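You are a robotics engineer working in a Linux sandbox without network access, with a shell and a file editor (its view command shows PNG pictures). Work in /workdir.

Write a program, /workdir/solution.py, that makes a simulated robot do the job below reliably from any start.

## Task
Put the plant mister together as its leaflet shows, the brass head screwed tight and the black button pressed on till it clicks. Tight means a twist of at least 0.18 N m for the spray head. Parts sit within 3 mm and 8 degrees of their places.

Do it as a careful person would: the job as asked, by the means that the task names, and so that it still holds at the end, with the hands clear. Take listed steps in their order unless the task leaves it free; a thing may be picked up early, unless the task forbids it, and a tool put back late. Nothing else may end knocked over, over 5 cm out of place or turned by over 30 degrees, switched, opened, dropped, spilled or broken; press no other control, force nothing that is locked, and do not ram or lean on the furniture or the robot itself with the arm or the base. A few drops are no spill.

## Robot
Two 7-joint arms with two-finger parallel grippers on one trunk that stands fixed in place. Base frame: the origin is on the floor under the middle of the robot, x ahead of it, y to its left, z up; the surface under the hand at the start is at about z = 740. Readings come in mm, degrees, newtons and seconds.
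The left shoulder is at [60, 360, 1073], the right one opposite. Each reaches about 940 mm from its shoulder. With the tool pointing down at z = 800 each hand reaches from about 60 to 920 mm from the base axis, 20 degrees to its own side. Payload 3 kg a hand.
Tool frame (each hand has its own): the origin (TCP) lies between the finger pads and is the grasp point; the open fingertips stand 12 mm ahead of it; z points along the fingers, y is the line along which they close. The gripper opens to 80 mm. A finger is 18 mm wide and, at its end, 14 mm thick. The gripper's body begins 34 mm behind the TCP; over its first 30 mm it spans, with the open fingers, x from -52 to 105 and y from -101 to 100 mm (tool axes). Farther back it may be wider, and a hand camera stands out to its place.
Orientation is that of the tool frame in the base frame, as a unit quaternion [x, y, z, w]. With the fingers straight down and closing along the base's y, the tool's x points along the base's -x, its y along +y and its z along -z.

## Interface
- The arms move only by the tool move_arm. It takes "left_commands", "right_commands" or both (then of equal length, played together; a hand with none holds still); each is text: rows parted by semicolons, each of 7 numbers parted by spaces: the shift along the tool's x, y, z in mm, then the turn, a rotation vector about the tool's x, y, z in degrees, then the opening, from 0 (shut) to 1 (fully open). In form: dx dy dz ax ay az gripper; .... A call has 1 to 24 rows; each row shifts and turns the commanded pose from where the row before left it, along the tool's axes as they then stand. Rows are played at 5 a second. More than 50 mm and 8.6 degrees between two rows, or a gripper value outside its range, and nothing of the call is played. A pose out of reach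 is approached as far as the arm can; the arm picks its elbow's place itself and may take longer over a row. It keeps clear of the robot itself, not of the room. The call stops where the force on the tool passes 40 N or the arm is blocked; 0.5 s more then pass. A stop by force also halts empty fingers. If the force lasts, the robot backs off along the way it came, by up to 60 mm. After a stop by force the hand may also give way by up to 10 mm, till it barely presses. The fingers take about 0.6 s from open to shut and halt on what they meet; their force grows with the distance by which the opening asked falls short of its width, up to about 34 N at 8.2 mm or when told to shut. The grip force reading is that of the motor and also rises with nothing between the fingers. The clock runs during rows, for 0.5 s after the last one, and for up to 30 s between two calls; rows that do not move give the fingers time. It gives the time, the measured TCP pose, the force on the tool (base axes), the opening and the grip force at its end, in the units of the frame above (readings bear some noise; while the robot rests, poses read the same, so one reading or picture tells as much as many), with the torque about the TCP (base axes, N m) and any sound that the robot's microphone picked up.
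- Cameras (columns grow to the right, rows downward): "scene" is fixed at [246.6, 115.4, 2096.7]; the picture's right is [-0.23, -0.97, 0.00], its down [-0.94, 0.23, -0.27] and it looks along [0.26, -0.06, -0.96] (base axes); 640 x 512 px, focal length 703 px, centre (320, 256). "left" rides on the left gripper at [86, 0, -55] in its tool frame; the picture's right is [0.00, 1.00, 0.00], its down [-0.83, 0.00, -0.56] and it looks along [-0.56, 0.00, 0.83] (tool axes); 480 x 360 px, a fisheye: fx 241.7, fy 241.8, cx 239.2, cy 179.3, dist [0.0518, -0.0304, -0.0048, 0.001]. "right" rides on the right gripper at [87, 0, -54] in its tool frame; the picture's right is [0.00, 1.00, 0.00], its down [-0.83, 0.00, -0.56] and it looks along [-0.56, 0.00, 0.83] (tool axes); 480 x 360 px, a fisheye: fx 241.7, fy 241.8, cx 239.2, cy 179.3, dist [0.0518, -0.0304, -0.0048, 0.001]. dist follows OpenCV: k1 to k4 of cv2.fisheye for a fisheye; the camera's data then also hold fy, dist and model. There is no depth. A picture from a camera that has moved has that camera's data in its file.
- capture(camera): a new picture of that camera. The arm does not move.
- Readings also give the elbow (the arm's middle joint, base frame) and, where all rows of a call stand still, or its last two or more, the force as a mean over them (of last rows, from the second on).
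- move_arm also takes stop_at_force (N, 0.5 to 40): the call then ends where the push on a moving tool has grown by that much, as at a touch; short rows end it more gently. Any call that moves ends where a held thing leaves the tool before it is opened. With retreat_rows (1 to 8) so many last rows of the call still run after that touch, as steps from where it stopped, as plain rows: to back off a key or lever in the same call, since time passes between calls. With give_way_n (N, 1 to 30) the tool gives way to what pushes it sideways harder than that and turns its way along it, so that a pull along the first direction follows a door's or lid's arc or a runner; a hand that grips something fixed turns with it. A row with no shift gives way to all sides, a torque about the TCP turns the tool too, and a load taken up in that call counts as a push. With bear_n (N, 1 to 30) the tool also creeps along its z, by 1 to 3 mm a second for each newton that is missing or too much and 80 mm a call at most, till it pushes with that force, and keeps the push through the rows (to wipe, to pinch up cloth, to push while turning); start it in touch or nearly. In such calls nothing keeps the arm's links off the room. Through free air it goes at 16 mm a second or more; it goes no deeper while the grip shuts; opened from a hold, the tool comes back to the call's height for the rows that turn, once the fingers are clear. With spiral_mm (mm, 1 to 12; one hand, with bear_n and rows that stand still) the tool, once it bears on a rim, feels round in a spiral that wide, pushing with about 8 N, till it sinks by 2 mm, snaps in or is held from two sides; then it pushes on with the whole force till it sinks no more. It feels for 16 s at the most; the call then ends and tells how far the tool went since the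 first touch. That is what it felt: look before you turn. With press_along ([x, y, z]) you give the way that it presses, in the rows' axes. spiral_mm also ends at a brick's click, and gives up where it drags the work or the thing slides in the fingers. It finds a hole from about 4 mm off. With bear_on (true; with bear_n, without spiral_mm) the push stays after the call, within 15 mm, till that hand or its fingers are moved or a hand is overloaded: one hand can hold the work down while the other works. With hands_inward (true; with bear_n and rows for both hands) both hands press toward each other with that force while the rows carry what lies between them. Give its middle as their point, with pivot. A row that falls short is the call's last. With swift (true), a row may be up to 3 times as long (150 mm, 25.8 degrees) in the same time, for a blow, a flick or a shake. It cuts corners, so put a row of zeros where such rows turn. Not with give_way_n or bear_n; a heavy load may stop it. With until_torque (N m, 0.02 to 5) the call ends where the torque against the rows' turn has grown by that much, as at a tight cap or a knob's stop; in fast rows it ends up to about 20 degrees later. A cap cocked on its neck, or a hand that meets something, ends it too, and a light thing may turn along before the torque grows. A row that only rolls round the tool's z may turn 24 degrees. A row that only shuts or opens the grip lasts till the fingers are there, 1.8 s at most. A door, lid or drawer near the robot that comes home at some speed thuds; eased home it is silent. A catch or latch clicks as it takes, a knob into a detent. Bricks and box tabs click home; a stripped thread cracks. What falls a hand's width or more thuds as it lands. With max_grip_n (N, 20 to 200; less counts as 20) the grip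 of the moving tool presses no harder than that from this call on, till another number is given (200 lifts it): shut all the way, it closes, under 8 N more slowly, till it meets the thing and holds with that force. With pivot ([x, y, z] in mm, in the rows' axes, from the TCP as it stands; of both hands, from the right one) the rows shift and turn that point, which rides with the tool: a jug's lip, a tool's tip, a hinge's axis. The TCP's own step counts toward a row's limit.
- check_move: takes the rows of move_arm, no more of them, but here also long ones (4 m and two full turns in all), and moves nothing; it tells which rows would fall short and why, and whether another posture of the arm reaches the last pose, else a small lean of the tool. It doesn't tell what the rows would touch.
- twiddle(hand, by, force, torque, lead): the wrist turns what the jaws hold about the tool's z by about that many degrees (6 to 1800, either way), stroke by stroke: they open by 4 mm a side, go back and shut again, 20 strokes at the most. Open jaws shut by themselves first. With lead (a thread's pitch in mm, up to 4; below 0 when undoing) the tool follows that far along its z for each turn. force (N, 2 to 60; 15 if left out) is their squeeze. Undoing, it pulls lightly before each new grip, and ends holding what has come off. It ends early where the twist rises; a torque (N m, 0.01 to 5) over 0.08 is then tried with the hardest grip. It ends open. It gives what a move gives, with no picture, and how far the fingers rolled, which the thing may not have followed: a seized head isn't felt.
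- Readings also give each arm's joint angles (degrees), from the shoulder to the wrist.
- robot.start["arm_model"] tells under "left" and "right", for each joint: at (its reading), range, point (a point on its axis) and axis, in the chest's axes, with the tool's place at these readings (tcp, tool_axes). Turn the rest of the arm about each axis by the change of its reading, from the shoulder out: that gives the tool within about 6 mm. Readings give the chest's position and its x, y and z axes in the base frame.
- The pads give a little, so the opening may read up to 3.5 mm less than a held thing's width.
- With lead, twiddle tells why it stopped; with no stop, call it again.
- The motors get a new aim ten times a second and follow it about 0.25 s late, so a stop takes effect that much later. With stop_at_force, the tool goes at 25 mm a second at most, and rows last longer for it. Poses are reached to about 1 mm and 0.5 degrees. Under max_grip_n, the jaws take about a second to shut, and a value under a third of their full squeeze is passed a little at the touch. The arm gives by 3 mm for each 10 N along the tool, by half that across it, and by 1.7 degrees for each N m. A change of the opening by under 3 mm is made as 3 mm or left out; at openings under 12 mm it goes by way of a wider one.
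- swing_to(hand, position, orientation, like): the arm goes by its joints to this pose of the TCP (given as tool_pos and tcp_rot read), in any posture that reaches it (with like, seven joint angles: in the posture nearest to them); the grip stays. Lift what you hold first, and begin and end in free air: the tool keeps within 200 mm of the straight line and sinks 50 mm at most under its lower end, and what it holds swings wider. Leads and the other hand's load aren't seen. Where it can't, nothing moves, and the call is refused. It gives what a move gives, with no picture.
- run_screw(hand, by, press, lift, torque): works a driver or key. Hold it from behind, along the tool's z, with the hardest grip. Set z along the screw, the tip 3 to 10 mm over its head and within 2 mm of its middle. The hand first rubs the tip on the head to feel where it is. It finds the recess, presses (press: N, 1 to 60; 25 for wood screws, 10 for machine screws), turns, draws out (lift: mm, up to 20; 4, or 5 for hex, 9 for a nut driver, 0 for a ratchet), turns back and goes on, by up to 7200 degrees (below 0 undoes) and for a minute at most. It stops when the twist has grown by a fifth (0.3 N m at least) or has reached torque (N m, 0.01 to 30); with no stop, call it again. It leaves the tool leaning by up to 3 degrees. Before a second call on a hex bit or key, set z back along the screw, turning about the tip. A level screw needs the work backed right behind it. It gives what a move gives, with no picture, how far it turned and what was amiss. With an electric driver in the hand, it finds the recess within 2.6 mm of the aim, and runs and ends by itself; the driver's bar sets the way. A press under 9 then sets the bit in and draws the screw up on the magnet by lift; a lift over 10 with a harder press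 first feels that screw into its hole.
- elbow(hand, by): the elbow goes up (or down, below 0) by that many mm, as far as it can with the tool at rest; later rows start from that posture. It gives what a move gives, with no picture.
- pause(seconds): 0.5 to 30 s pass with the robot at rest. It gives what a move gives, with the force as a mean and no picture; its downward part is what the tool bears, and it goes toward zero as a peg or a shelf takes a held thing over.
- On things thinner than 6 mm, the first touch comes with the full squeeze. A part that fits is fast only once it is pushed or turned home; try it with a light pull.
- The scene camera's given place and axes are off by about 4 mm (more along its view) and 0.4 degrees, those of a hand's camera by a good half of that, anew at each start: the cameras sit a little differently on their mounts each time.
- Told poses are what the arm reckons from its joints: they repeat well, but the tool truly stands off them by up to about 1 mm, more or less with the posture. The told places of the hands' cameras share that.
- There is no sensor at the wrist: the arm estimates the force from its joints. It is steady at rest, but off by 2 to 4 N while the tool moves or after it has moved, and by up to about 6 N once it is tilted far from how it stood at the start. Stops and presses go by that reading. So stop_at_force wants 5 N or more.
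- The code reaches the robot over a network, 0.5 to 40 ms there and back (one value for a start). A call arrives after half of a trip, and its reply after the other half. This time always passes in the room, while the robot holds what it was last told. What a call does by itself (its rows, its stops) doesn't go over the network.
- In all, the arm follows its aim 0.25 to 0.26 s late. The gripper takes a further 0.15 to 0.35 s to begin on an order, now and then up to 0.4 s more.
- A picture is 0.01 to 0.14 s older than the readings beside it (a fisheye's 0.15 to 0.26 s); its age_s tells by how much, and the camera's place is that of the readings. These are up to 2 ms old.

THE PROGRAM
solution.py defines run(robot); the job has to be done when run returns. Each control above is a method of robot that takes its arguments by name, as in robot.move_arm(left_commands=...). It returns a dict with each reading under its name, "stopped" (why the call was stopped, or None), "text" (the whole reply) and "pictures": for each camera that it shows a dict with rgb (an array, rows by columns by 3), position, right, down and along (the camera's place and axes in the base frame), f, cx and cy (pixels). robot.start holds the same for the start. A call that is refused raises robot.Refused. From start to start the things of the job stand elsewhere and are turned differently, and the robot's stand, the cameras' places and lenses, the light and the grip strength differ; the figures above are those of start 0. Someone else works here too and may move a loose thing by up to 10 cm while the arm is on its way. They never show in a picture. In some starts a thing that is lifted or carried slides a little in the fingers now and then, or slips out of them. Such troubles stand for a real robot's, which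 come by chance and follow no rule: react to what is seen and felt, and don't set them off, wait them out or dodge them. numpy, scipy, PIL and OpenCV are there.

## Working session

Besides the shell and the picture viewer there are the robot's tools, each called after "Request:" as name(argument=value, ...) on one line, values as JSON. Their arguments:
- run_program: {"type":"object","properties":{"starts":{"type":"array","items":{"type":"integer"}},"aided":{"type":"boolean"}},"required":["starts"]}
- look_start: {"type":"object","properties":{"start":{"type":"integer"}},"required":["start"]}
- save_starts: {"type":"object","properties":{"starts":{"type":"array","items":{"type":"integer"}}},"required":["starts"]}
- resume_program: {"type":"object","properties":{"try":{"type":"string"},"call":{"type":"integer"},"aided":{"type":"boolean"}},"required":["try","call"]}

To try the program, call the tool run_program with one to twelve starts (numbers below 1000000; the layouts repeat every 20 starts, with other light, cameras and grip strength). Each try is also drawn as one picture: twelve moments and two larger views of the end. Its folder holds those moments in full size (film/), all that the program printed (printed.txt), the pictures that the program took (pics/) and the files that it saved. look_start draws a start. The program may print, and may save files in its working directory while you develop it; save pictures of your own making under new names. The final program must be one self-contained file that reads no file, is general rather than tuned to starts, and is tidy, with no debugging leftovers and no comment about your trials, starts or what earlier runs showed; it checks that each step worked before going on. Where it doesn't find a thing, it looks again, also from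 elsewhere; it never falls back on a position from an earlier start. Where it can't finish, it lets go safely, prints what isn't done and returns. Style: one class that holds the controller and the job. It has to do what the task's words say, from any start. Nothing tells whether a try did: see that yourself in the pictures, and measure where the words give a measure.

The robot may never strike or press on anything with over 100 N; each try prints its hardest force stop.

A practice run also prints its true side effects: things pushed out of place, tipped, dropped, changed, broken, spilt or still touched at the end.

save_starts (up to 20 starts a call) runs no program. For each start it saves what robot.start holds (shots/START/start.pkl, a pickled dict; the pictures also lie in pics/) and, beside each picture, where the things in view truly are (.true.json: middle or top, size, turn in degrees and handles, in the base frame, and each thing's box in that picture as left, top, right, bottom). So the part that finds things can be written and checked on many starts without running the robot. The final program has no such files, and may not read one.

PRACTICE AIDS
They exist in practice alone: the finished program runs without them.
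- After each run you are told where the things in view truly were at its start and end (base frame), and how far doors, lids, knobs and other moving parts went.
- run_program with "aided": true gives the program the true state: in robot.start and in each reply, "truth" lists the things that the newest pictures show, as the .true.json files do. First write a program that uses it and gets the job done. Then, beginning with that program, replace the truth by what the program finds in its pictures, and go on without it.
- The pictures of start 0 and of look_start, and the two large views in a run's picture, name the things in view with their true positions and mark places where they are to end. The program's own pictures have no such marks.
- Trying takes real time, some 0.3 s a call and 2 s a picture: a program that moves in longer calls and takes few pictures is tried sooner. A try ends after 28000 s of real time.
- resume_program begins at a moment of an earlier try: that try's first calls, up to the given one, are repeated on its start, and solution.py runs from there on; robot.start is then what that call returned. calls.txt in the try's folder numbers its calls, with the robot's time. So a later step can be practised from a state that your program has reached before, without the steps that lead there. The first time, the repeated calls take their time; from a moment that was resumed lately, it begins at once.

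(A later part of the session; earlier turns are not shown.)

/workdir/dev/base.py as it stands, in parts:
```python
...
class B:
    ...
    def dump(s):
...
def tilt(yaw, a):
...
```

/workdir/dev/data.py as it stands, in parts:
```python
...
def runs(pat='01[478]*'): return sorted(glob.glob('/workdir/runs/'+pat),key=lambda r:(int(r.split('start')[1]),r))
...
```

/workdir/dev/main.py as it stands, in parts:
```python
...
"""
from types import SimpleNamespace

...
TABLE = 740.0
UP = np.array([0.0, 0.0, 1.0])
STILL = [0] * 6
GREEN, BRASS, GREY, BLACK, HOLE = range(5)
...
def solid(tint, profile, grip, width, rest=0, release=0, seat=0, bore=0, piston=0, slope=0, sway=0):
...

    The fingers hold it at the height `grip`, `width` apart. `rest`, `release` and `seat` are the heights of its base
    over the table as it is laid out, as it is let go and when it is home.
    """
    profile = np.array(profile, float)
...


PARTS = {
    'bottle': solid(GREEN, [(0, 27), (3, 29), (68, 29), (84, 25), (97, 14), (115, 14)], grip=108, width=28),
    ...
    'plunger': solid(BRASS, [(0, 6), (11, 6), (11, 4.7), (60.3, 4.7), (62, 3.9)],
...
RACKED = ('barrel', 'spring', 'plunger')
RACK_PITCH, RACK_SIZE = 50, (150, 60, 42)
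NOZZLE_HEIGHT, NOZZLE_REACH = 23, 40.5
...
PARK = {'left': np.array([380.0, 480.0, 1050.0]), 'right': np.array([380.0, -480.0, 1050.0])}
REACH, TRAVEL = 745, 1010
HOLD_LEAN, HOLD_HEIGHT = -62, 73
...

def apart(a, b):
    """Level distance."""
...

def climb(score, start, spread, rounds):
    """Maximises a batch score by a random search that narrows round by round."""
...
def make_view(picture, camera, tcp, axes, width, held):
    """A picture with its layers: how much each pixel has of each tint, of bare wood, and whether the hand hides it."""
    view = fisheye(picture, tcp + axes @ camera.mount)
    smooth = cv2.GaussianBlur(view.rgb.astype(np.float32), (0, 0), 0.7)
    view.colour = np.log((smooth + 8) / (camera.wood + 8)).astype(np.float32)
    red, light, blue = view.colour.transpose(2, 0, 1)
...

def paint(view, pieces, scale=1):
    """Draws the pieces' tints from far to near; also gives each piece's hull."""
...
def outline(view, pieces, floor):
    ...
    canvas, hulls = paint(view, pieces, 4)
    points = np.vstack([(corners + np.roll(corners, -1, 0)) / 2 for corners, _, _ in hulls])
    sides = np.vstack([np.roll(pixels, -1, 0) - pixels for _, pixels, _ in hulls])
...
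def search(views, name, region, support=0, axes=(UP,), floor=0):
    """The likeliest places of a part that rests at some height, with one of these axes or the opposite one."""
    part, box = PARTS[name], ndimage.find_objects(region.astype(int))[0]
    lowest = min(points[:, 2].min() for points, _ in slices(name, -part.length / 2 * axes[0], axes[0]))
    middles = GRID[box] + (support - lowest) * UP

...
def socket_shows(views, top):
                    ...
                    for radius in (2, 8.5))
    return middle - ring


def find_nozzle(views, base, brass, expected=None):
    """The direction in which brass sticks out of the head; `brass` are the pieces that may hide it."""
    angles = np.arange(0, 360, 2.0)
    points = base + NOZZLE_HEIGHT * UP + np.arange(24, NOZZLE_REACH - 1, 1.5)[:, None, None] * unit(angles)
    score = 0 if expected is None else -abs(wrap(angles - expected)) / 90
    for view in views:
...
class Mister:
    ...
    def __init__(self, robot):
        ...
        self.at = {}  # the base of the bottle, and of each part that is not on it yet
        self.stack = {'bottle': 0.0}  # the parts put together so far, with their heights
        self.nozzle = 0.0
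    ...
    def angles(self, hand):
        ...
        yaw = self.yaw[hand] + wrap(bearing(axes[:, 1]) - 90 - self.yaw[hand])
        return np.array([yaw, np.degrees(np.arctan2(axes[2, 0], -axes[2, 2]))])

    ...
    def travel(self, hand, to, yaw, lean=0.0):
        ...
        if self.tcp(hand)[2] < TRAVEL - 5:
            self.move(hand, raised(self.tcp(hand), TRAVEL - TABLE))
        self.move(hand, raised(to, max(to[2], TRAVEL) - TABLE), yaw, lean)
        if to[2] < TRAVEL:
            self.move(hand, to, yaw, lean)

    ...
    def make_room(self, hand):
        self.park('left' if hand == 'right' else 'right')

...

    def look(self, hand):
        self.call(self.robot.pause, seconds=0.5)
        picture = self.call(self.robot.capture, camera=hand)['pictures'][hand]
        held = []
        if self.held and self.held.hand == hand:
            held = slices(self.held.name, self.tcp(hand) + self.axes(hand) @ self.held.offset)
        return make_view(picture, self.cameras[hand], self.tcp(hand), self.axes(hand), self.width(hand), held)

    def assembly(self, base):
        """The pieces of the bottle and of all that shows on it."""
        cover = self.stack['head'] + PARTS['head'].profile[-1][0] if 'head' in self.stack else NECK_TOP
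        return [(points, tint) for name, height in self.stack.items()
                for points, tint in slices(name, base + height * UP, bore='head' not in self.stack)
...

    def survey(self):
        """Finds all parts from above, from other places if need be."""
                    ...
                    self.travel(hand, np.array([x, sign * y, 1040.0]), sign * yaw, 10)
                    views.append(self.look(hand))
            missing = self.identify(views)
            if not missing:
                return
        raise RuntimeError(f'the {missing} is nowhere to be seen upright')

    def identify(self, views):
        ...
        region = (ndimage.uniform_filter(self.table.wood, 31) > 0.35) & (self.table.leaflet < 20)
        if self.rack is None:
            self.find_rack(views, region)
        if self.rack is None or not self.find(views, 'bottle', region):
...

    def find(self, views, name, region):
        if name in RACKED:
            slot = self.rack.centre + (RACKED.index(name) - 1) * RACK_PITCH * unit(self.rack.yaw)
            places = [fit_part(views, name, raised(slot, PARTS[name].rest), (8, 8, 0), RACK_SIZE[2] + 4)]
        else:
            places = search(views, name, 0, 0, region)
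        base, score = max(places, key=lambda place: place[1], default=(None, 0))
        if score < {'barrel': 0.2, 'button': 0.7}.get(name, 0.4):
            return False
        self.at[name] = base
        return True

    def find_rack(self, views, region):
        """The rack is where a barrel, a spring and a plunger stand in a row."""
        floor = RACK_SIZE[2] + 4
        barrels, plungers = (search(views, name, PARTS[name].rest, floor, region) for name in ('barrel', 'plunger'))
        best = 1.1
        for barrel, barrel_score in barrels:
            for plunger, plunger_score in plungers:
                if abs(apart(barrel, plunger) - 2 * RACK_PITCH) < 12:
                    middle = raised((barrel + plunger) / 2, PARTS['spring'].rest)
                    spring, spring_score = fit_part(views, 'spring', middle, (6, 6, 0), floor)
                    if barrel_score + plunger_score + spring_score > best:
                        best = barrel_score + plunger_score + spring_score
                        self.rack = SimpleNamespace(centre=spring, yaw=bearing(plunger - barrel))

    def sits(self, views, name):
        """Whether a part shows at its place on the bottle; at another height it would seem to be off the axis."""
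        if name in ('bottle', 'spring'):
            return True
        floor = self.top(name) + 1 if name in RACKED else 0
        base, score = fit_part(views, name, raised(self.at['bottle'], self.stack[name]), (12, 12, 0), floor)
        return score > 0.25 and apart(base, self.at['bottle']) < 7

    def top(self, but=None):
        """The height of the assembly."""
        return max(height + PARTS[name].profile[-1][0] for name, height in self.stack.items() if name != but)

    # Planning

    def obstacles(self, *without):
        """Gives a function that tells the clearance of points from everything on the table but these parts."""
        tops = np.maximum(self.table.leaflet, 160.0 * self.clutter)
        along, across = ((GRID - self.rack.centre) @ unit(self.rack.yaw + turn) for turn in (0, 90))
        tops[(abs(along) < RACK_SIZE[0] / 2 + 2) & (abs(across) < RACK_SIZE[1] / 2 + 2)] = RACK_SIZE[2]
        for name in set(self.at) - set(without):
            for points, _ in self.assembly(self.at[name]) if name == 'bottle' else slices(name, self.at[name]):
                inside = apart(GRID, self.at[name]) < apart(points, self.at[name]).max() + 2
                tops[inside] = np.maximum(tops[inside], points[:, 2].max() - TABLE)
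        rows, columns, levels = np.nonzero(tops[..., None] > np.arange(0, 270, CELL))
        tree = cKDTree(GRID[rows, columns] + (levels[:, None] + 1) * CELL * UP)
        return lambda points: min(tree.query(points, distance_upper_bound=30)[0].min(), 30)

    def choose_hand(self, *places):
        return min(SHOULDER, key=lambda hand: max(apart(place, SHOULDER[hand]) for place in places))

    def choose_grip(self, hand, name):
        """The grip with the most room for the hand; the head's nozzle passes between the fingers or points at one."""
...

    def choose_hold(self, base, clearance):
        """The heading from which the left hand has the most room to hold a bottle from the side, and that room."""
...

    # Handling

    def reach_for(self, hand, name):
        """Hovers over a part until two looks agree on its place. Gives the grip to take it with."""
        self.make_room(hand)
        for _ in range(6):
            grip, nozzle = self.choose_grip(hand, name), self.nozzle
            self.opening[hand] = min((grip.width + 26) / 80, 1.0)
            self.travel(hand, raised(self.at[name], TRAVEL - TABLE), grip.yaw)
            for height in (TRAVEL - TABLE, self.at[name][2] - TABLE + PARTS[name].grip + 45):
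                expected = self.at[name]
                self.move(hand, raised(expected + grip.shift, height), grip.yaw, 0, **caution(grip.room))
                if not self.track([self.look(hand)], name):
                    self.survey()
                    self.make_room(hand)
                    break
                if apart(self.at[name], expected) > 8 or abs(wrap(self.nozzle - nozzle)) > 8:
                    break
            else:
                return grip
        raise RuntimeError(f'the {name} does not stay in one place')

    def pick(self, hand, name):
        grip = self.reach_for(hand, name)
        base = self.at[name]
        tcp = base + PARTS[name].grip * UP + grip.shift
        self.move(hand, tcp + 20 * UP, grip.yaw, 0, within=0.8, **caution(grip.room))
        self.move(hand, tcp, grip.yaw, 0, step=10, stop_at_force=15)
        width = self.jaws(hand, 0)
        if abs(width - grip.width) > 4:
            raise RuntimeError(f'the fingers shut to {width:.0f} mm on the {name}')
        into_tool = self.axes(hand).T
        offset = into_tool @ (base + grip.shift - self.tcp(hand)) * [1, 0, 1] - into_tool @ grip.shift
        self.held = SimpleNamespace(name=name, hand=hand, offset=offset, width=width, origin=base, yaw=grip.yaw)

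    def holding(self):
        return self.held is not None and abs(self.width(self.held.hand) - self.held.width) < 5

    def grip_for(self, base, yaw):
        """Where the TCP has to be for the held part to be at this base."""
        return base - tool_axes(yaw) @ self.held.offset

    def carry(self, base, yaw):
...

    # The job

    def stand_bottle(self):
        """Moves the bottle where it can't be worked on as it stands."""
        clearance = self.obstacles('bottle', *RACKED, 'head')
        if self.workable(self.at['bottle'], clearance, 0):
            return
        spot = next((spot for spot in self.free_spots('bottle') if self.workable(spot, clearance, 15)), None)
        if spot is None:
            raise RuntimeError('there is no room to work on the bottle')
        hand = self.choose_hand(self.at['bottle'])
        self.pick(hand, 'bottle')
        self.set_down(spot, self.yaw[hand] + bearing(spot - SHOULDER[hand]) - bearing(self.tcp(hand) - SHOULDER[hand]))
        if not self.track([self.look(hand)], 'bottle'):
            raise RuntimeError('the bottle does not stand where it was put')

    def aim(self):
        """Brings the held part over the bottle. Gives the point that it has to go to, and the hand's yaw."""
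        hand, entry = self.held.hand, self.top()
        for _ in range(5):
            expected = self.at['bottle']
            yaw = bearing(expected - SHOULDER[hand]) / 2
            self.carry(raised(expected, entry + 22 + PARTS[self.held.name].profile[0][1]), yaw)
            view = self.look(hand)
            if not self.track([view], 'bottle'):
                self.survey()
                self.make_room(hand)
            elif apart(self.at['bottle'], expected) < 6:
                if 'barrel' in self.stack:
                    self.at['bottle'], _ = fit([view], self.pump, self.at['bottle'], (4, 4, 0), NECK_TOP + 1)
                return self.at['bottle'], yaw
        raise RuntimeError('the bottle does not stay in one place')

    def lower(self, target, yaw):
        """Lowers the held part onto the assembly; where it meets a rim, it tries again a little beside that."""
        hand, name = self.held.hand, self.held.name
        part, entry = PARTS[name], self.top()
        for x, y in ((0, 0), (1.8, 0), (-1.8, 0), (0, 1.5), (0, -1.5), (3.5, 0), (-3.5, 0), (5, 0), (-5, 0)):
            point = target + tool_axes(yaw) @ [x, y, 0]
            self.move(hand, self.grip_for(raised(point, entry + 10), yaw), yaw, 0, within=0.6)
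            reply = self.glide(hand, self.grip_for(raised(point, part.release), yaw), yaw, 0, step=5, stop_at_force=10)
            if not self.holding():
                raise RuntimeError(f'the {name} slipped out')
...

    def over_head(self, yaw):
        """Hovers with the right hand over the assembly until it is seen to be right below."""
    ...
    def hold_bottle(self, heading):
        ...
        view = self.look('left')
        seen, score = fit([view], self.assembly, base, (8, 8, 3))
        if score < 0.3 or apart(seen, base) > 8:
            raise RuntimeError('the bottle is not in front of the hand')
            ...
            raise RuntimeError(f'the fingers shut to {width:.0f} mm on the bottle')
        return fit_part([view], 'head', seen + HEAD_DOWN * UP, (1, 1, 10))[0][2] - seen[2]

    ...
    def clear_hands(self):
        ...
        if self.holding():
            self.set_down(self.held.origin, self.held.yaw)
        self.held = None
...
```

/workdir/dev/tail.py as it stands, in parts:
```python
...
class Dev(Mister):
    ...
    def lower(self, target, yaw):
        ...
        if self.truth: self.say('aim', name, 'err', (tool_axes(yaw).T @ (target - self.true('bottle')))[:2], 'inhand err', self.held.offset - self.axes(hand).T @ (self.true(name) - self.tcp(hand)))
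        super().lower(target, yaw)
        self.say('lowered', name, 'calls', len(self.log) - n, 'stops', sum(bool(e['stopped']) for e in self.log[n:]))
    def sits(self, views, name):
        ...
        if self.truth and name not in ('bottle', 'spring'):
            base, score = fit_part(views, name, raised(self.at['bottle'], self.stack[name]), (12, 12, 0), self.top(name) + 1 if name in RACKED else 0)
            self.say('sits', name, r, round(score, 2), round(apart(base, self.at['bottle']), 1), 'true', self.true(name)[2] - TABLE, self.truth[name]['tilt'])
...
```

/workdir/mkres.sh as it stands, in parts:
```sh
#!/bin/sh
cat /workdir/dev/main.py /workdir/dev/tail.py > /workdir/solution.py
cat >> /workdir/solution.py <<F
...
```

```bash
cd /workdir; python - <<'E'
s=open('dev/main.py').read()
def rep(a,b,n=1):
    global s
    assert s.count(a)==n,(s.count(a),a)
    s=s.replace(a,b)
def block(start,end,new):
    global s
    a=s.index(start); b=s.index(end,a); s=s[:a]+new+s[b:]

rep("from types import","from itertools import product\nfrom types import")
rep('''    over the table as it is laid out, as it is let go and when it is home.
''','''    over the table as it is laid out, as it is let go and when it is home. Its axis has a `slope` where it lies, and
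    may lean by `sway` in its slot of the rack.
''')
rep("RACK_PITCH, RACK_SIZE = 50, (150, 60, 42)","RACK_PITCH, RACK_SIZE, RACK_TOP, RACK_RIM = 50, (150, 60), 42, 46")
rep("REACH, TRAVEL = 745, 1010","OTHER, INWARD = {'left': 'right', 'right': 'left'}, {'left': -1, 'right': 1}\nHANDOVER = np.array([620.0, 0.0, 1200.0])\nREACH, TRAVEL = 745, 1010")
rep('''def apart(a, b):''','''def tilt(axis):
    return np.degrees(np.arctan2(np.hypot(axis[0], axis[1]), axis[2]))


def apart(a, b):''')
rep('''def paint(view, pieces, scale=1):''','''def corners(pieces):
    return np.vstack([points for points, _ in pieces])


def paint(view, pieces, scale=1):''')
rep("points = np.vstack([(corners + np.roll(corners, -1, 0)) / 2 for corners, _, _ in hulls])","points = np.vstack([(hull + np.roll(hull, -1, 0)) / 2 for hull, _, _ in hulls])")
rep('''    part, box = PARTS[name], ndimage.find_objects(region.astype(int))[0]
    lowest = min(points[:, 2].min() for points, _ in slices(name, -part.length / 2 * axes[0], axes[0]))
''','''    if not region.any():
        return []
    part, box = PARTS[name], ndimage.find_objects(region.astype(int))[0]
    lowest = corners(slices(name, -part.length / 2 * axes[0], axes[0]))[:, 2].min()
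''')
rep("    return middle - ring\n","    return middle < ring - 0.5\n")
rep("    view = fisheye(picture, tcp + axes @ camera.mount)\n","    view = fisheye(picture, tcp + axes @ camera.mount)\n    view.before = None\n")
rep('''def find_nozzle(views, base, brass, expected=None):''','''def find_nozzle(views, base, axis, brass, expected):''')
rep("points = base + NOZZLE_HEIGHT * UP + np","points = base + NOZZLE_HEIGHT * axis + np")
rep("score = 0 if expected is None else -abs(wrap(angles - expected)) / 90","score = -abs(wrap(angles - expected)) / 90")
rep('''        self.stack = {'bottle': 0.0}''','''        self.up = dict.fromkeys(PARTS, UP)  # their axes
        self.handled = set()  # parts that have been in a hand, so that they may have toppled
        self.first_tints = {}  # what the first picture from each place of the survey showed
        self.stack = {'bottle': 0.0}''')
rep("        return np.array([yaw, np.degrees(np.arctan2(axes[2, 0], -axes[2, 2]))])","        return np.array([yaw, 90 + np.degrees(np.arctan2(axes[2, 2], axes[2, 0]))])")
rep('''            self.move(hand, raised(self.tcp(hand), TRAVEL - TABLE))
''','''            self.move(hand, raised(self.tcp(hand), TRAVEL - TABLE))
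        if self.angles(hand)[1] > 50:
            self.move(hand, self.tcp(hand), lean=0)
''')
rep("        self.park('left' if hand == 'right' else 'right')","        self.park(OTHER[hand])")

block("    def look(self, hand):","    def assembly(",'''    def look(self, hand):
        self.call(self.robot.pause, seconds=0.5)
        picture = self.call(self.robot.capture, camera=hand)['pictures'][hand]
        held = self.load() if self.held and self.held.hand == hand else []
        return make_view(picture, self.cameras[hand], self.tcp(hand), self.axes(hand), self.width(hand), held)

    def load(self):
        """The pieces of the held part."""
        axes = self.axes(self.held.hand)
        return slices(self.held.name, self.tcp(self.held.hand) + axes @ self.held.offset, axes @ self.held.axis)

''')
block("    def assembly(","    def survey(",'''    def pieces(self, name):
        """A part as it rests; the bottle with all that shows on it."""
        base, axis = self.at[name], self.up[name]
        if name != 'bottle':
            return slices(name, base, axis)
        cover = self.stack['head'] + PARTS['head'].length if 'head' in self.stack else NECK_TOP
        return [(points, tint) for part, height in self.stack.items()
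                for points, tint in slices(part, base + height * axis, axis, bore='head' not in self.stack)
                if part not in RACKED or points[-1, 2] > base[2] + cover]

    def on_rack(self, points):
        along, across = ((points - self.rack.centre) @ unit(self.rack.yaw + turn) for turn in (0, 90))
        return (abs(along) < RACK_SIZE[0] / 2 + 2) & (abs(across) < RACK_SIZE[1] / 2 + 2)

    def floor(self, name):
        """The height below which the rack hides a part."""
        return RACK_RIM if 3 < self.at[name][2] - TABLE < RACK_TOP - 2 and tilt(self.up[name]) < 45 else 0

    def track(self, views, name, shift=15):
        """Corrects the place of a part, and the nozzle's direction with it. False where it is not there any more."""
        place = fit(views, self.pieces(name), self.at[name], (shift, shift, 0), self.floor(name))
        if place.score < 0.3:
            return False
        self.at[name] = place.base
        if name == ('bottle' if 'head' in self.stack else 'head'):
            brass = [piece for piece in self.pieces(name) if piece[1] == BRASS]
            base = place.base + self.stack.get('head', 0) * UP
            self.nozzle = find_nozzle(views, base, self.up[name], brass, self.nozzle)
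        return True

''')
rep('''                    views.append(self.look(hand))
            missing''','''                    view = self.look(hand)
                    view.before = self.first_tints.get((hand, x))
                    self.first_tints.setdefault((hand, x), view.tints)
                    views.append(view)
            missing''')
rep("is nowhere to be seen upright","is nowhere to be seen")
rep('''        if self.rack is None:
            self.find_rack(views, region)''','''        if 'barrel' not in self.stack:
            self.find_rack(views, region)''')
block("    def find(self, views, name, region):","    def top(",'''    def find(self, views, name, region):
        """Notes the likeliest pose of a part. One that has been in a hand may lean, lie, or stand on its top."""
        part, places = PARTS[name], []
        enough = {'barrel': 0.2, 'button': 0.7}.get(name, 0.4)
        if name in RACKED:
            slot = raised(self.rack.centre + (RACKED.index(name) - 1) * RACK_PITCH * unit(self.rack.yaw), part.rest)
            places.append(fit_part(views, name, slot, (8, 8, 0), RACK_RIM))
            if name in self.handled:
                places.append(fit_part(views, name, slot, (6, 6, 0), RACK_RIM, UP, (part.sway, part.sway, 0)))
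        if name in self.handled:
            lying = unit(np.arange(0, 360, 22.5)) + part.slope * UP
            places += search(views, name, region, 0, (UP, -UP)) + search(changes(views), name, region, 0, lying)
            for axes in ((UP, -UP), lying):
                places += search(views, name, region & self.on_rack(GRID), RACK_TOP, axes)
        elif not places or places[0].score < enough:
            places += search(views, name, region, part.rest, floor=RACK_RIM if name in RACKED else 0)
        places = [place for place in places if place.score >= enough]
        if not places:
            return False
        best = max(places, key=lambda place: place.score + 0.04 * (tilt(place.axis) < 0.1)
                   - apart(place.base, self.at.get(name, place.base)) / 1500)
        base, axis = best.base, best.axis if tilt(best.axis) > 4 else UP
        if name == 'button' and name in self.handled and abs(axis[2]) > 0.9:
            middle = base + part.length / 2 * axis
            axis = -UP if socket_shows(views, middle + part.length / 2 * UP) else UP
            base = middle - part.length / 2 * axis
        if name in RACKED and name not in self.handled and apart(base, slot) > 10:
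            self.rack.centre += base - slot
        self.at[name], self.up[name] = base, axis
        return True

    def find_rack(self, views, region):
        """The rack is where a barrel, a spring and a plunger stand in a row."""
        best = 1.1
        for barrel, plunger in product(*(search(views, name, region, PARTS[name].rest, floor=RACK_RIM)
                                         for name in ('barrel', 'plunger'))):
            if abs(apart(barrel.base, plunger.base) - 2 * RACK_PITCH) < 12:
                middle = raised((barrel.base + plunger.base) / 2, PARTS['spring'].rest)
                spring = fit_part(views, 'spring', middle, (6, 6, 0), RACK_RIM)
                if barrel.score + spring.score + plunger.score > best:
                    best = barrel.score + spring.score + plunger.score
                    self.rack = SimpleNamespace(centre=spring.base, yaw=bearing(plunger.base - barrel.base))

    def examine(self, hand, name):
        """Looks at a part from close by and from three sides, to tell how it rests."""
        points, clearance, views = corners(self.pieces(name)), self.obstacles(), []
        middle = points.mean(0)
        self.make_room(hand)
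        self.opening[hand] = 1.0
        for yaw in bearing(middle - SHOULDER[hand]) + np.array([-80, 0, 80]):
            height = headroom(clearance, hand_points(middle * [1, 1, 0], yaw, 0, 80), points[:, 2].max() + 55)
            self.travel(hand, raised(middle, height - TABLE), yaw)
            views.append(self.look(hand))
        if not self.find(views, name, apart(GRID, middle) < 40) or not self.track(views, name, 2):
            raise RuntimeError(f'the {name} is not where it seemed to be')

    def sits(self, views, name):
        """Whether a part shows at its place on the bottle; at another height it would seem to be off the axis."""
        if name in ('bottle', 'spring'):
            return True
        floor = self.top(name) + 1 if name in RACKED else 0
        place = fit_part(views, name, raised(self.at['bottle'], self.stack[name]), (12, 12, 0), floor)
        return place.score > 0.25 and apart(place.base, self.at['bottle']) < 7

''')
rep("height + PARTS[name].profile[-1][0] for name","height + PARTS[name].length for name")
rep('''def climb(score''','''def headroom(clearance, points, height):
    """The least height, from this one up, by which these points have to be raised to be clear of everything."""
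    while height < TRAVEL + 20 and clearance(points + height * UP) < 15:
        height += 15
    return height


def climb(score''')
block("    def obstacles(","    def choose_hand(",'''    def obstacles(self, *without):
        """Gives a function that tells the clearance of points from everything on the table but these things."""
        tops = np.maximum(self.table.leaflet, 160.0 * self.clutter)
        tops[self.on_rack(GRID)] = 0 if 'rack' in without else RACK_TOP
        for name in set(self.at) - set(without):
            pieces = [points for points, _ in self.pieces(name)]
            if name == 'head':
                nozzle = self.at[name] + NOZZLE_HEIGHT * self.up[name] + 4 * UP
                pieces += [nozzle + np.outer([d, d + 4], unit(self.nozzle)) for d in np.arange(20, NOZZLE_REACH - 4, 4)]
            for points in pieces:
                inside = apart(GRID, points.mean(0)) < apart(points, points.mean(0)).max() + 2
                tops[inside] = np.maximum(tops[inside], points[:, 2].max() - TABLE)
        rows, columns, levels = np.nonzero(tops[..., None] > np.arange(0, 270, CELL))
        tree = cKDTree(GRID[rows, columns] + (levels[:, None] + 1) * CELL * UP)
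        return lambda points: min(tree.query(points, distance_upper_bound=30)[0].min(), 30)

''')
block("    def choose_grip(","    def choose_hold(",'''    def standing_grips(self, name, heading):
        """The grips on a part that stands on one end. The head's nozzle passes between the fingers or points at one;
        where the head is upside down, it has to pass between the fingers of the hand that takes it over."""
        part, upright = PARTS[name], self.up[name][2] > 0
        for yaw in heading + np.arange(-100, 101, 4.0):
            skew = abs(wrap(self.nozzle - yaw + (0 if upright else 90), 180)) if name == 'head' else 0
            extra = NOZZLE_REACH - part.width / 2 if skew >= 88 and upright else 0
            if skew <= (40 if upright else 30) or extra:
                yield SimpleNamespace(yaw=yaw, lean=0, upright=0 if upright else None, width=part.width + extra, gap=26,
                                      shift=upright * part.grip * UP + extra / 2 * unit(self.nozzle),
                                      cost=(abs(yaw - heading / 2) + skew) / 20)

    def toppled_grips(self, name, support):
        """The grips on a part that leans or lies: across it, or on its two ends, with the hand straight or leaning."""
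        part, axis = PARTS[name], self.up[name]
        ways = [(180, 0, part.grip, tilt(axis)), (0, 0, part.grip, -tilt(axis) if tilt(axis) < 45 else None)]
        if tilt(axis) > 45:
            for lean in (0, -25, 25, 45):
                ways += [(turn, lean, level, None) for turn in (0, 180) for level in (6, part.length / 2, part.grip)]
                ways += [(turn, lean, part.length / 2, None) for turn in (90, 270) if part.length < 66]
        for turn, lean, level, upright in ways:
            shift = level * axis
            fingertip = hand_points(0, 0, lean, 0)[:, 2].min()
            shift[2] = max(shift[2], support + 1 - fingertip - self.at[name][2])
            width = part.length if turn % 180 else 2 * np.interp(level, *part.profile.T) - 0.5
            yield SimpleNamespace(yaw=bearing(axis) + turn, lean=lean, upright=upright, width=width, gap=16,
                                  shift=shift, cost=4 * (upright is None) + abs(lean) / 20 + turn % 180 / 90)

    def choose_grip(self, hand, name):
        """The grip with the most room for the hand. Its `upright` is the lean that then holds the part upright."""
        heading, support = bearing(self.at[name] - SHOULDER[hand]), corners(self.pieces(name))[:, 2].min()
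        clearance = self.obstacles(name, *['rack'] * int(support > TABLE + RACK_TOP - 3))
        standing = abs(self.up[name][2]) > 0.999
        grips = []
        for grip in self.standing_grips(name, heading) if standing else self.toppled_grips(name, support):
            tcp, easiest = self.at[name] + grip.shift, heading + 40 * INWARD[hand]
            grip.yaw, grip.opening = easiest + wrap(grip.yaw - easiest), min(grip.width + grip.gap, 80)
            grip.room = clearance(hand_points(tcp, grip.yaw, grip.lean, grip.opening))
            wrist = tcp - 207 * tool_axes(grip.yaw, grip.lean)[:, 2]
            if abs(grip.yaw - easiest) < 146 and (not grip.lean or apart(wrist, SHOULDER[hand]) < REACH + 25):
                grips.append(grip)
        return max(grips, key=lambda grip: min(grip.room, 22 if standing else 10) - grip.cost)

''')
rep('''    # Handling
''','''    def spot_for(self, hand, name):
        """A free place where this hand can put a part down and take it up again, and the hand's heading there."""
        clearance = self.obstacles(name)
        for spot in self.free_spots(name):
            heading = bearing(spot - SHOULDER[hand])
            if apart(spot, SHOULDER[hand]) < REACH and clearance(hand_points(spot + 13 * UP, heading, 0, 60)) > 25:
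                return spot, heading
        raise RuntimeError(f'there is no room to put the {name} down')

    # Handling
''')
block("    def reach_for(","    # The job",'''    def reach_for(self, hand, name):
        """Hovers over a part until two looks agree on its place. Gives the grip to take it with."""
        for _ in range(6):
            if name in self.handled:
                self.examine(hand, name)
            self.make_room(hand)
            grip, nozzle = self.choose_grip(hand, name), self.nozzle
            self.opening[hand] = grip.opening / 80
            self.travel(hand, raised(self.at[name] + grip.shift, TRAVEL - TABLE), grip.yaw, grip.lean)
            for height in (TRAVEL - TABLE, (self.at[name] + grip.shift)[2] - TABLE + 45):
                expected = self.at[name]
                self.move(hand, raised(expected + grip.shift, height), grip.yaw, grip.lean, **caution(grip.room))
                if not self.track([self.look(hand)], name):
                    self.survey()
                    break
                if apart(self.at[name], expected) > 8 or abs(wrap(self.nozzle - nozzle)) > 8:
                    break
            else:
                return grip
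        raise RuntimeError(f'the {name} does not stay in one place')

    def pick(self, hand, name):
        grip = self.reach_for(hand, name)
        tcp = self.at[name] + grip.shift
        self.move(hand, tcp + 20 * UP, grip.yaw, grip.lean, within=0.8, **caution(grip.room))
        self.handled.add(name)
        self.move(hand, tcp, grip.yaw, grip.lean, step=10, stop_at_force=15)
        self.shut_on(hand, name, grip, self.at[name], self.up[name])

    def shut_on(self, hand, name, grip, base, axis):
        """Shuts the fingers on a part, which centres it between them, and notes how they hold it."""
        width = self.jaws(hand, 0)
        if abs(width - grip.width) > 4:
            self.jaws(hand, grip.width + 16)
            raise RuntimeError(f'the fingers shut to {width:.0f} mm on the {name}')
        into_tool = self.axes(hand).T
        offset = into_tool @ (base + grip.shift - self.tcp(hand)) * [1, 0, 1] - into_tool @ grip.shift
        self.held = SimpleNamespace(name=name, hand=hand, grip=grip, width=width, offset=offset, axis=into_tool @ axis)

    def holding(self):
        return self.held is not None and abs(self.width(self.held.hand) - self.held.width) < 5

    def grip_for(self, base, yaw, lean):
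        """Where the TCP has to be for the held part to be at this base."""
        return base - tool_axes(yaw, lean) @ self.held.offset

    def carry(self, goal, yaw):
        """Takes the held part through the air at its grip's lean, no higher than the things on the way need."""
        hand, lean = self.held.hand, self.held.grip.lean
        start = self.tcp(hand)
        load = (corners(self.load())[::7] - start) @ self.axes(hand)
        swept = [[x, y, 0] + points for x, y, turn in np.linspace([*start[:2], self.yaw[hand]], [*goal[:2], yaw], 16)
                 for points in (hand_points(0, turn, lean, self.width(hand)), load @ tool_axes(turn, lean).T)]
        height = headroom(self.obstacles(self.held.name), np.vstack(swept), max(start[2], goal[2]))
        self.move(hand, raised(start, height - TABLE), step=25)
        self.move(hand, raised(goal, height - TABLE), yaw, lean, step=25)
        if height > goal[2]:
            self.move(hand, goal, yaw, lean, step=25)

    def let_go(self, rise):
        hand = self.held.hand
        self.jaws(hand, self.width(hand) + 20)
        self.held = None
        self.move(hand, self.tcp(hand) + rise * UP, within=15)

    def set_down(self, base, yaw, lean):
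        name, hand = self.held.name, self.held.hand
        self.at[name], self.up[name] = base, tool_axes(yaw, lean) @ self.held.axis
        tcp = self.grip_for(base, yaw, lean)
        above = tcp + (25 + self.floor(name)) * UP
        self.carry(above, yaw)
        self.move(hand, above, yaw, lean)
        self.glide(hand, tcp - UP, yaw, lean, step=5, stop_at_force=8)
        self.let_go(45)

    def upright_pose(self, base):
        """The yaw and lean at which the hand holds its part upright over this place."""
        hand, lean = self.held.hand, self.held.grip.upright
        heading = bearing(base - SHOULDER[hand])
        return heading + 105 * INWARD[hand] if abs(lean) > 15 else heading / 2, lean

    def lay_out(self):
        """Lays the held part on a free place, its top toward the shoulder, where a better grip fits."""
        name, hand, grip = self.held.name, self.held.hand, self.held.grip
        spot, heading = self.spot_for(hand, name)
        easiest = heading + 40 * INWARD[hand]
        yaw = easiest + wrap(grip.yaw + heading + 180 - bearing(self.up[name]) - easiest)
        height = self.at[name][2] - corners(self.pieces(name))[:, 2].min()
        self.set_down(spot + PARTS[name].grip * unit(heading) + height * UP, yaw, grip.lean)

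    def turn_over(self):
        """The hand points up with its part; the other one takes it from above, fingers across, and stands it."""
        name, giver, taker = self.held.name, self.held.hand, OTHER[self.held.hand]
        spot, heading = self.spot_for(taker, name)
        yaw = bearing(HANDOVER - SHOULDER[giver]) + 80 * INWARD[giver]
        grip = SimpleNamespace(yaw=heading, lean=0, upright=0, width=PARTS[name].width, shift=PARTS[name].grip * UP)
        self.travel(giver, HANDOVER, yaw)
        self.move(giver, HANDOVER, yaw, 180, within=1)
        base = self.tcp(giver) + self.axes(giver) @ self.held.offset
        self.opening[taker] = (grip.width + 26) / 80
        self.travel(taker, base + 120 * UP, yaw - 90 * INWARD[giver])
        try:
            self.move(taker, base + grip.shift + 25 * UP, within=0.8, step=25)
            self.move(taker, base + grip.shift, step=10, stop_at_force=15)
            self.shut_on(taker, name, grip, base, UP)
            self.at[name], self.up[name] = spot, UP
            self.jaws(giver, grip.width + 26)
        finally:
            self.move(taker, base + 120 * UP, within=15, step=25)
            self.park(taker)
            self.park(giver)
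        self.set_down(spot, heading, 0)

    def take(self, name):
        """Picks a part up so that the hand can hold it upright; where it rests badly, it is first put down better."""
        for _ in range(4):
            self.pick(self.choose_hand(self.at[name], self.at['bottle']), name)
            if self.held.grip.upright is not None:
                return
            if tilt(self.up[name]) > 135:
                self.turn_over()
            else:
                self.lay_out()
        raise RuntimeError(f'the {name} does not come to rest where the hand can take it')

''')
block("    def stand_bottle(","    def over_head(",'''    def stand_bottle(self):
        """Moves the bottle where it can't be worked on as it rests."""
        clearance = self.obstacles('bottle', *RACKED, 'head')
        if tilt(self.up['bottle']) < 4 and self.workable(self.at['bottle'], clearance, 0):
            return
        spot = next((spot for spot in self.free_spots('bottle') if self.workable(spot, clearance, 15)), None)
        if spot is None:
            raise RuntimeError('there is no room to work on the bottle')
        self.take('bottle')
        hand = self.held.hand
        self.set_down(spot, *self.upright_pose(spot))
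        self.up['bottle'] = UP
        self.move(hand, self.tcp(hand), lean=0)
        if not self.track([self.look(hand)], 'bottle'):
            raise RuntimeError('the bottle does not stand where it was put')
        self.handled.discard('bottle')

    def aim(self):
        """Brings the held part over the bottle, and gives the hand's yaw and lean for lowering it."""
        hand, height = self.held.hand, self.top() + 22 + PARTS[self.held.name].profile[0, 1]
        for _ in range(5):
            expected = self.at['bottle']
            yaw, lean = self.upright_pose(expected)
            self.carry(self.grip_for(raised(expected, height), yaw, lean), yaw)
            view = self.look(hand)
            if not self.track([view], 'bottle'):
                self.survey()
                self.make_room(hand)
            elif apart(self.at['bottle'], expected) < 6:
                pump = [piece for piece in self.pieces('bottle') if piece[1] != GREEN]
                if pump:  # its outline is more exact than that of the clear wall
                    self.at['bottle'] = fit([view], pump, self.at['bottle'], (4, 4, 0), NECK_TOP + 1).base
                return yaw, lean
        raise RuntimeError('the bottle does not stay in one place')

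    def lower(self, yaw, lean):
        """Lowers the held part onto the assembly; where it meets a rim, it tries again a little beside that."""
        hand, name = self.held.hand, self.held.name
        release, entry = PARTS[name].release, self.top()
        for x, y in ((0, 0), (1.8, 0), (-1.8, 0), (0, 1.5), (0, -1.5), (3.5, 0), (-3.5, 0), (5, 0), (-5, 0)):
            foot = self.grip_for(self.at['bottle'] + tool_axes(yaw) @ [x, y, 0], yaw, lean)
            self.move(hand, foot + (entry + 10) * UP, yaw, lean, within=0.6)
            reply = self.glide(hand, foot + release * UP, yaw, lean, step=5, stop_at_force=10)
            if not self.holding():
                raise RuntimeError(f'the {name} slipped out')
            height = self.tcp(hand)[2] - foot[2]
            if name == 'button':
                if not clicked(reply):
                    reply = self.play(hand, [STILL] * 8, bear_n=20, press_along=(-self.axes(hand)[2]).tolist())
                if clicked(reply):
                    return
            elif height < release + 10:
                return
            self.move(hand, self.tcp(hand) + (entry + 10 - height) * UP, within=15)
        raise RuntimeError(f'the {name} does not go on')

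    def fit_on(self, name):
        """Takes a part to the bottle, and makes sure that it sits there."""
        if name in self.stack:
            return
        if name == 'barrel':
            self.stand_bottle()
        self.take(name)
        part, hand, gripped = PARTS[name], self.held.hand, self.held.grip.yaw
        self.lower(*self.aim())
        self.stack[name] = part.seat
        del self.at[name]
        self.let_go(self.top() + 35 - part.release - part.grip)
        self.move(hand, self.tcp(hand), lean=0)
        if name == 'head':
            self.nozzle += self.yaw[hand] - gripped
        if not self.sits([self.look(hand)], name):
            raise RuntimeError(f'the {name} does not seem to sit on the bottle')

''')
rep('''def headroom(''','''def clicked(reply):
    return any(sound in str(reply.get('heard')) for sound in ('snap', 'click'))


def headroom(''')
rep('''        seen, score = fit([view], self.assembly, base, (8, 8, 3))
        if score < 0.3 or apart(seen, base) > 8:''','''        seen = fit([view], self.pieces('bottle'), base, (8, 8, 3))
        if seen.score < 0.3 or apart(seen.base, base) > 8:''')
rep("return fit_part([view], 'head', seen + HEAD_DOWN * UP, (1, 1, 10))[0][2] - seen[2]","return (fit_part([view], 'head', seen.base + HEAD_DOWN * UP, (1, 1, 10)).base - seen.base)[2]")
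rep("            self.set_down(self.held.origin, self.held.yaw)","            self.set_down(self.at[self.held.name], self.held.grip.yaw, self.held.grip.lean)")
open('dev/main.py','w').write(s)
E
grep -n "RACK_SIZE\[2\]\|self.assembly\|self.pump\|profile\[-1\]" dev/main.py; awk 'length>120{print FILENAME": "FNR}' dev/main.py; python -m pyflakes dev/main.py 2>&1 | head; wc -l dev/main.py
```

```text
python3.13: No module named pyflakes
1103 dev/main.py
```

```bash
cd /workdir; python - <<'E'
s=open('dev/main.py').read()
def rep(a,b,n=1):
    global s
    assert s.count(a)==n,(s.count(a),a)
    s=s.replace(a,b)
rep('''            for height in (TRAVEL - TABLE, (self.at[name] + grip.shift)[2] - TABLE + 45):
''','''            close = (self.at[name] + grip.shift)[2] - TABLE + 45
            for height in [close] if name in self.handled else [TRAVEL - TABLE, close]:
''')
rep('''            raise RuntimeError('the bottle does not stand where it was put')
        self.handled.discard('bottle')
''','''            raise RuntimeError('the bottle does not stand where it was put')
''')
rep('''            self.stand_bottle()
''','''            self.stand_bottle()
            self.handled.discard('bottle')
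''')
open('dev/main.py','w').write(s)
s=open('dev/tail.py').read()
rep("def lower(self, target, yaw):\n        n = len(self.log);","def lower(self, yaw, lean):\n        target = self.at['bottle']; n = len(self.log);")
rep("super().lower(target, yaw)","super().lower(yaw, lean)")
rep("base, score = fit_part(views, name, raised(self.at['bottle'], self.stack[name]), (12, 12, 0), self.top(name) + 1 if name in RACKED else 0)","q = fit_part(views, name, raised(self.at['bottle'], self.stack[name]), (12, 12, 0), self.top(name) + 1 if name in RACKED else 0); base, score = q.base, q.score")
rep("    def pick(self, hand, name):","""    def find(self, views, name, region):
        r = super().find(views, name, region)
        if self.truth and name in self.handled:
            t = self.truth[name]; c = np.array(t['centre']) - (11 * unit(t['yaw'] + 180) if name == 'head' and t['tilt'] < 90 else 0)
            self.say('find', name, len(views), r, 'tilt', round(tilt(self.up[name])), 'true', t['tilt'], 'err', self.at[name] + PARTS[name].length / 2 * self.up[name] - c, 'at', c.round())
        return r
    def choose_grip(self, hand, name):
        g = super().choose_grip(hand, name)
        if name in self.handled: self.say('grip', hand, name, 'yaw', round(g.yaw), 'lean', g.lean, 'upright', g.upright and round(g.upright), 'w', round(g.width), 'room', round(g.room))
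        return g
    def pick(self, hand, name):""")
open('dev/tail.py','w').write(s)
E
cat > dev/drop.py <<'E'


class Drop(Dev):
    def __init__(self, robot):
        super().__init__(robot)
        self.rng = np.random.default_rng(int(self.tcp('left').sum() * 10) + SEED); self.todo = set(DROPS)
    def carry(self, goal, yaw):
        name, hand = self.held.name, self.held.hand
        if name in self.todo:
            self.todo.remove(name); h = self.rng.uniform(*HEIGHT)
            self.move(hand, self.tcp(hand) + h * UP, step=25)
            self.move(hand, self.tcp(hand) + self.rng.uniform(*SIDE) * unit(bearing(goal - self.tcp(hand)) + self.rng.uniform(-60, 60)), lean=self.rng.uniform(*LEAN))
            self.jaws(hand, self.width(hand) + 25); self.call(self.robot.pause, seconds=2); self.held = None
            raise RuntimeError(f'{name} dropped')
        super().carry(goal, yaw)
    def screw(self): pass
    def fit_on(self, name):
        super().fit_on(name)
        if PEEK and name in ('barrel', 'spring'):
            hand = min(SHOULDER, key=lambda h: apart(self.tcp(h), self.at['bottle']))
            for z, d in ((270, 87), (215, 70)):
                self.move(hand, raised(self.tcp(hand), max(z, self.tcp(hand)[2] - TABLE)))
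                self.move(hand, raised(self.at['bottle'], z) + d * unit(self.yaw[hand]), None, 0); self.peek(hand)
    def peek(self, hand): self.look(hand)

def run(robot):
    job = Drop(robot)
    try:
        job.run()
        job.verdict()
    finally:
        pickle.dump(job.log, open('log.pkl', 'wb'))
        open('dev.txt', 'w').write('\n'.join(job.lines) + '\n')
E
cat > mkdrop.sh <<'E'
#!/bin/sh
cat /workdir/dev/main.py /workdir/dev/tail.py /workdir/dev/drop.py > /workdir/solution.py
echo "SEED, HEIGHT, SIDE, LEAN, PEEK = 0, (50, 110), (5, 25), (0, 0), False; $1" >> /workdir/solution.py
E
chmod +x mkdrop.sh; ./mkdrop.sh "DROPS=['spring','plunger']; PEEK=True"; python -c "import solution"
```

```text
(no output)
```

Request:
run_program(starts=[0,3,6], aided=true)

```text
start 0: the program ran to its end; ended at 381 s after 247 calls; force stops 0; side effects: none; picture: runs/030_start0/film.png
truly, at the start (base frame, mm): mister bottle middle [594.0, -36.0, 797.0], turned 178.0 degrees; pump barrel middle [649.0, 225.0, 807.0], turned -63.0 degrees; pump spring middle [669.0, 180.0, 788.0], turned -63.0 degrees; pump plunger middle [692.0, 136.0, 793.0], turned -63.0 degrees; spray head middle [522.0, -145.0, 756.0], turned 89.0 degrees; thumb button middle [753.0, 20.0, 748.0], turned -58.0 degrees; corner post middle [487.0, -310.0, 819.0], turned 0.0 degrees; corner post middle [487.0, -360.0, 819.0], turned -90.0 degrees; corner post middle [487.0, -410.0, 819.0], turned -90.0 degrees; clear pane middle [637.0, -319.0, 803.0], turned 0.0 degrees; clear pane middle [637.0, -363.0, 803.0], turned 0.0 degrees; corner post middle [487.0, -460.0, 819.0], turned 180.0 degrees; post holder middle [487.0, -385.0, 753.0], turned -90.0 degrees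; clear pane middle [637.0, -407.0, 803.0], turned 0.0 degrees; clear pane middle [637.0, -451.0, 803.0], turned 0.0 degrees; pane holder middle [637.0, -385.0, 753.0], turned -90.0 degrees
truly, at the end (base frame, mm): mister bottle middle [593.0, -36.0, 797.0], turned 178.0 degrees; pump plunger middle [593.0, -36.0, 881.0], turned -72.0 degrees; spray head middle [587.0, -45.0, 868.0], turned 54.0 degrees; thumb button middle [594.0, -35.0, 911.0], turned -72.0 degrees; corner post middle [487.0, -460.0, 819.0], turned 180.0 degrees; corner post middle [487.0, -410.0, 819.0], turned -90.0 degrees; corner post middle [487.0, -360.0, 819.0], turned -90.0 degrees; corner post middle [487.0, -310.0, 819.0], turned 0.0 degrees; post holder middle [487.0, -385.0, 753.0], turned -90.0 degrees; clear pane middle [637.0, -451.0, 803.0], turned 0.0 degrees; clear pane middle [637.0, -407.0, 803.0], turned 0.0 degrees; clear pane middle [637.0, -363.0, 803.0], turned 0.0 degrees; clear pane middle [637.0, -319.0, 803.0], turned 0.0 degrees; pane holder middle [637.0, -385.0, 753.0], turned -90.0 degrees
Trying again: spring dropped.
Trying again: plunger dropped.
The mister is put together.

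start 3: the program ran to its end; ended at 398 s after 273 calls; force stops 0; side effects: none; picture: runs/030_start3/film.png
truly, at the start (base frame, mm): mister bottle middle [487.0, 132.0, 797.0], turned 14.0 degrees; pump barrel middle [667.0, 137.0, 807.0], turned -105.0 degrees; pump spring middle [653.0, 89.0, 788.0], turned -105.0 degrees; pump plunger middle [640.0, 41.0, 793.0], turned -105.0 degrees; spray head middle [691.0, -55.0, 756.0], turned -86.0 degrees; thumb button middle [650.0, -134.0, 748.0], turned 70.0 degrees; corner post middle [537.0, -360.0, 819.0], turned 0.0 degrees; corner post middle [537.0, -410.0, 819.0], turned -90.0 degrees; clear pane middle [687.0, -369.0, 803.0], turned 0.0 degrees; corner post middle [537.0, -460.0, 819.0], turned -90.0 degrees; pump parts holder middle [653.0, 89.0, 761.0], turned -105.0 degrees; clear pane middle [687.0, -413.0, 803.0], turned 0.0 degrees; post holder middle [537.0, -435.0, 753.0], turned -90.0 degrees; corner post middle [537.0, -510.0, 819.0], turned 180.0 degrees; clear pane middle [687.0, -457.0, 803.0], turned 0.0 degrees; pane holder middle [687.0, -435.0, 753.0], turned -90.0 degrees
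truly, at the end (base frame, mm): mister bottle middle [487.0, 132.0, 797.0], turned 14.0 degrees; pump plunger middle [487.0, 133.0, 881.0], turned -105.0 degrees; spray head middle [493.0, 141.0, 868.0], turned -125.0 degrees; thumb button middle [487.0, 133.0, 911.0], turned 86.0 degrees; corner post middle [537.0, -460.0, 819.0], turned -90.0 degrees; corner post middle [537.0, -510.0, 819.0], turned 180.0 degrees; corner post middle [537.0, -410.0, 819.0], turned -90.0 degrees; corner post middle [537.0, -360.0, 819.0], turned 0.0 degrees; post holder middle [537.0, -435.0, 753.0], turned -90.0 degrees; clear pane middle [687.0, -501.0, 803.0], turned 0.0 degrees; clear pane middle [687.0, -457.0, 803.0], turned 0.0 degrees; clear pane middle [687.0, -413.0, 803.0], turned 0.0 degrees; clear pane middle [687.0, -369.0, 803.0], turned 0.0 degrees; pane holder middle [687.0, -435.0, 753.0], turned -90.0 degrees
Trying again: spring dropped.
Trying again: plunger dropped.
The mister is put together.

start 6: the program ran to its end; ended at 418 s after 282 calls; force stops 0; side effects: none; picture: runs/030_start6/film.png
truly, at the start (base frame, mm): mister bottle middle [500.0, -18.0, 797.0], turned 111.0 degrees; pump barrel middle [648.0, 117.0, 807.0], turned -113.0 degrees; pump spring middle [628.0, 72.0, 788.0], turned -113.0 degrees; pump plunger middle [608.0, 26.0, 793.0], turned -113.0 degrees; spray head middle [534.0, -124.0, 756.0], turned -167.0 degrees; thumb button middle [593.0, -258.0, 748.0], turned 31.0 degrees; clear pane middle [637.0, -469.0, 803.0], turned 0.0 degrees; corner post middle [487.0, -460.0, 819.0], turned 0.0 degrees; pump parts holder middle [628.0, 72.0, 761.0], turned -113.0 degrees; clear pane middle [637.0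, -513.0, 803.0], turned 0.0 degrees; corner post middle [487.0, -510.0, 819.0], turned -90.0 degrees; mister leaflet middle [896.0, -92.0, 873.0], turned -82.0 degrees; clear pane middle [637.0, -557.0, 803.0], turned 0.0 degrees; corner post middle [487.0, -560.0, 819.0], turned -90.0 degrees; pane holder middle [637.0, -535.0, 753.0], turned -90.0 degrees; clear pane middle [637.0, -601.0, 803.0], turned 0.0 degrees
truly, at the end (base frame, mm): mister bottle middle [500.0, -17.0, 797.0], turned 111.0 degrees; pump barrel middle [501.0, -18.0, 811.0], turned -122.0 degrees; pump plunger middle [500.0, -18.0, 881.0], turned -116.0 degrees; spray head middle [511.0, -21.0, 868.0], turned 161.0 degrees; thumb button middle [500.0, -18.0, 911.0], turned 46.0 degrees; corner post middle [487.0, -460.0, 819.0], turned 0.0 degrees; corner post middle [487.0, -510.0, 819.0], turned -90.0 degrees; corner post middle [487.0, -560.0, 819.0], turned -90.0 degrees; corner post middle [487.0, -610.0, 819.0], turned -180.0 degrees; post holder middle [487.0, -535.0, 753.0], turned -90.0 degrees; clear pane middle [637.0, -469.0, 803.0], turned 0.0 degrees; clear pane middle [637.0, -513.0, 803.0], turned 0.0 degrees; clear pane middle [637.0, -557.0, 803.0], turned 0.0 degrees; clear pane middle [637.0, -601.0, 803.0], turned 0.0 degrees; pane holder middle [637.0, -535.0, 753.0], turned -90.0 degrees
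Trying again: spring dropped.
Trying again: plunger dropped.
The mister is put together.
```

```bash
cd /workdir; for r in runs/030*; do echo $r; grep -E "find|grip|lowered (spr|plu)|aim (spr|plu)" $r/dev.txt; done
cat > dev/t18.py <<'E'
from t5 import *
ims=[];lab=[]
for r in runs(sys.argv[1]):
    L=load(r); C=cams(L)
    for i,e in enumerate(L):
        if e['kind']=='capture' and 'peek' in e['tag']:
            v,h,tt,R=view(L,i,C); p=M.project(v,M.raised(e['at']['bottle'],133)[None])[0]
            ims.append(cv2.resize(cv2.getRectSubPix(v.rgb,(50,50),tuple(float(x) for x in p)),(150,150),interpolation=cv2.INTER_CUBIC)); lab.append(f"{r[-2:]} {list(e['stack'])[-1]}")
mont(ims,'/tmp/a.png',cols=8,labels=lab)
E
python dev/t18.py '030*'
```

```text
runs/030_start0
79 find spring 4 True tilt 0 true 0 err [-1.3  0.3 -1. ] at [681. 141. 798.]
95 find spring 3 True tilt 0 true 0 err [ 0.3  0.9 -1. ] at [681. 141. 798.]
95 grip left spring yaw -35 lean 0 upright 0 w 11 room 14
107 aim spring err [0.5 0.5] inhand err [-0.2 -0.2  0.2]
109 lowered spring calls 2 stops 0
157 find plunger 4 True tilt 0 true 0 err [-1.5 -0.3  0. ] at [690. 110. 813.]
173 find plunger 3 True tilt 0 true 0 err [-0.6  0.2  0. ] at [690. 110. 813.]
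173 grip left plunger yaw -10 lean 0 upright 0 w 9 room 30
185 aim plunger err [1.  0.4] inhand err [-0.   0.3  0.4]
187 lowered plunger calls 2 stops 0
runs/030_start3
81 find spring 4 True tilt 0 true 0 err [ 0.1 -0.6 -1. ] at [645.  83. 798.]
97 find spring 3 True tilt 0 true 0 err [ 0.3  0.4 -1. ] at [645.  83. 798.]
97 grip left spring yaw -69 lean 0 upright 0 w 11 room 22
110 aim spring err [1.1 0.5] inhand err [0.4 0.3 0.4]
113 lowered spring calls 3 stops 0
161 find plunger 4 True tilt 0 true 0 err [  0.1   0.3 -20. ] at [619.  35. 813.]
176 find plunger 3 True tilt 0 true 0 err [-0.6  0.6  0. ] at [619.  35. 813.]
176 grip left plunger yaw -14 lean 0 upright 0 w 9 room 30
189 aim plunger err [1.4 0.4] inhand err [ 2.  -0.3 -0.3]
192 lowered plunger calls 3 stops 0
runs/030_start6
82 find spring 4 True tilt 90 true 90 err [ 0.2 -0.7 -0. ] at [619.  46. 788.]
97 find spring 3 True tilt 90 true 90 err [ 0.8  1.  -0. ] at [619.  46. 788.]
97 grip left spring yaw -62 lean 0 upright None w 12 room 6
128 find spring 3 True tilt 90 true 90 err [-0.9 -1.3 -0. ] at [535. 153. 746.]
128 grip left spring yaw -19 lean 0 upright 90 w 12 room 30
140 aim spring err [2.5 0.1] inhand err [-14.5  -0.5  -9.1]
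143 lowered spring calls 3 stops 0
192 find plunger 4 True tilt 0 true 0 err [ -0.2  -1.5 -20. ] at [597.  25. 813.]
208 find plunger 3 True tilt 0 true 0 err [0.3 0.8 0. ] at [597.  25. 813.]
208 grip left plunger yaw -16 lean 0 upright 0 w 9 room 30
220 aim plunger err [-0.7  0.6] inhand err [-0.4 -0.2 -0.3]
223 lowered plunger calls 3 stops 0
```

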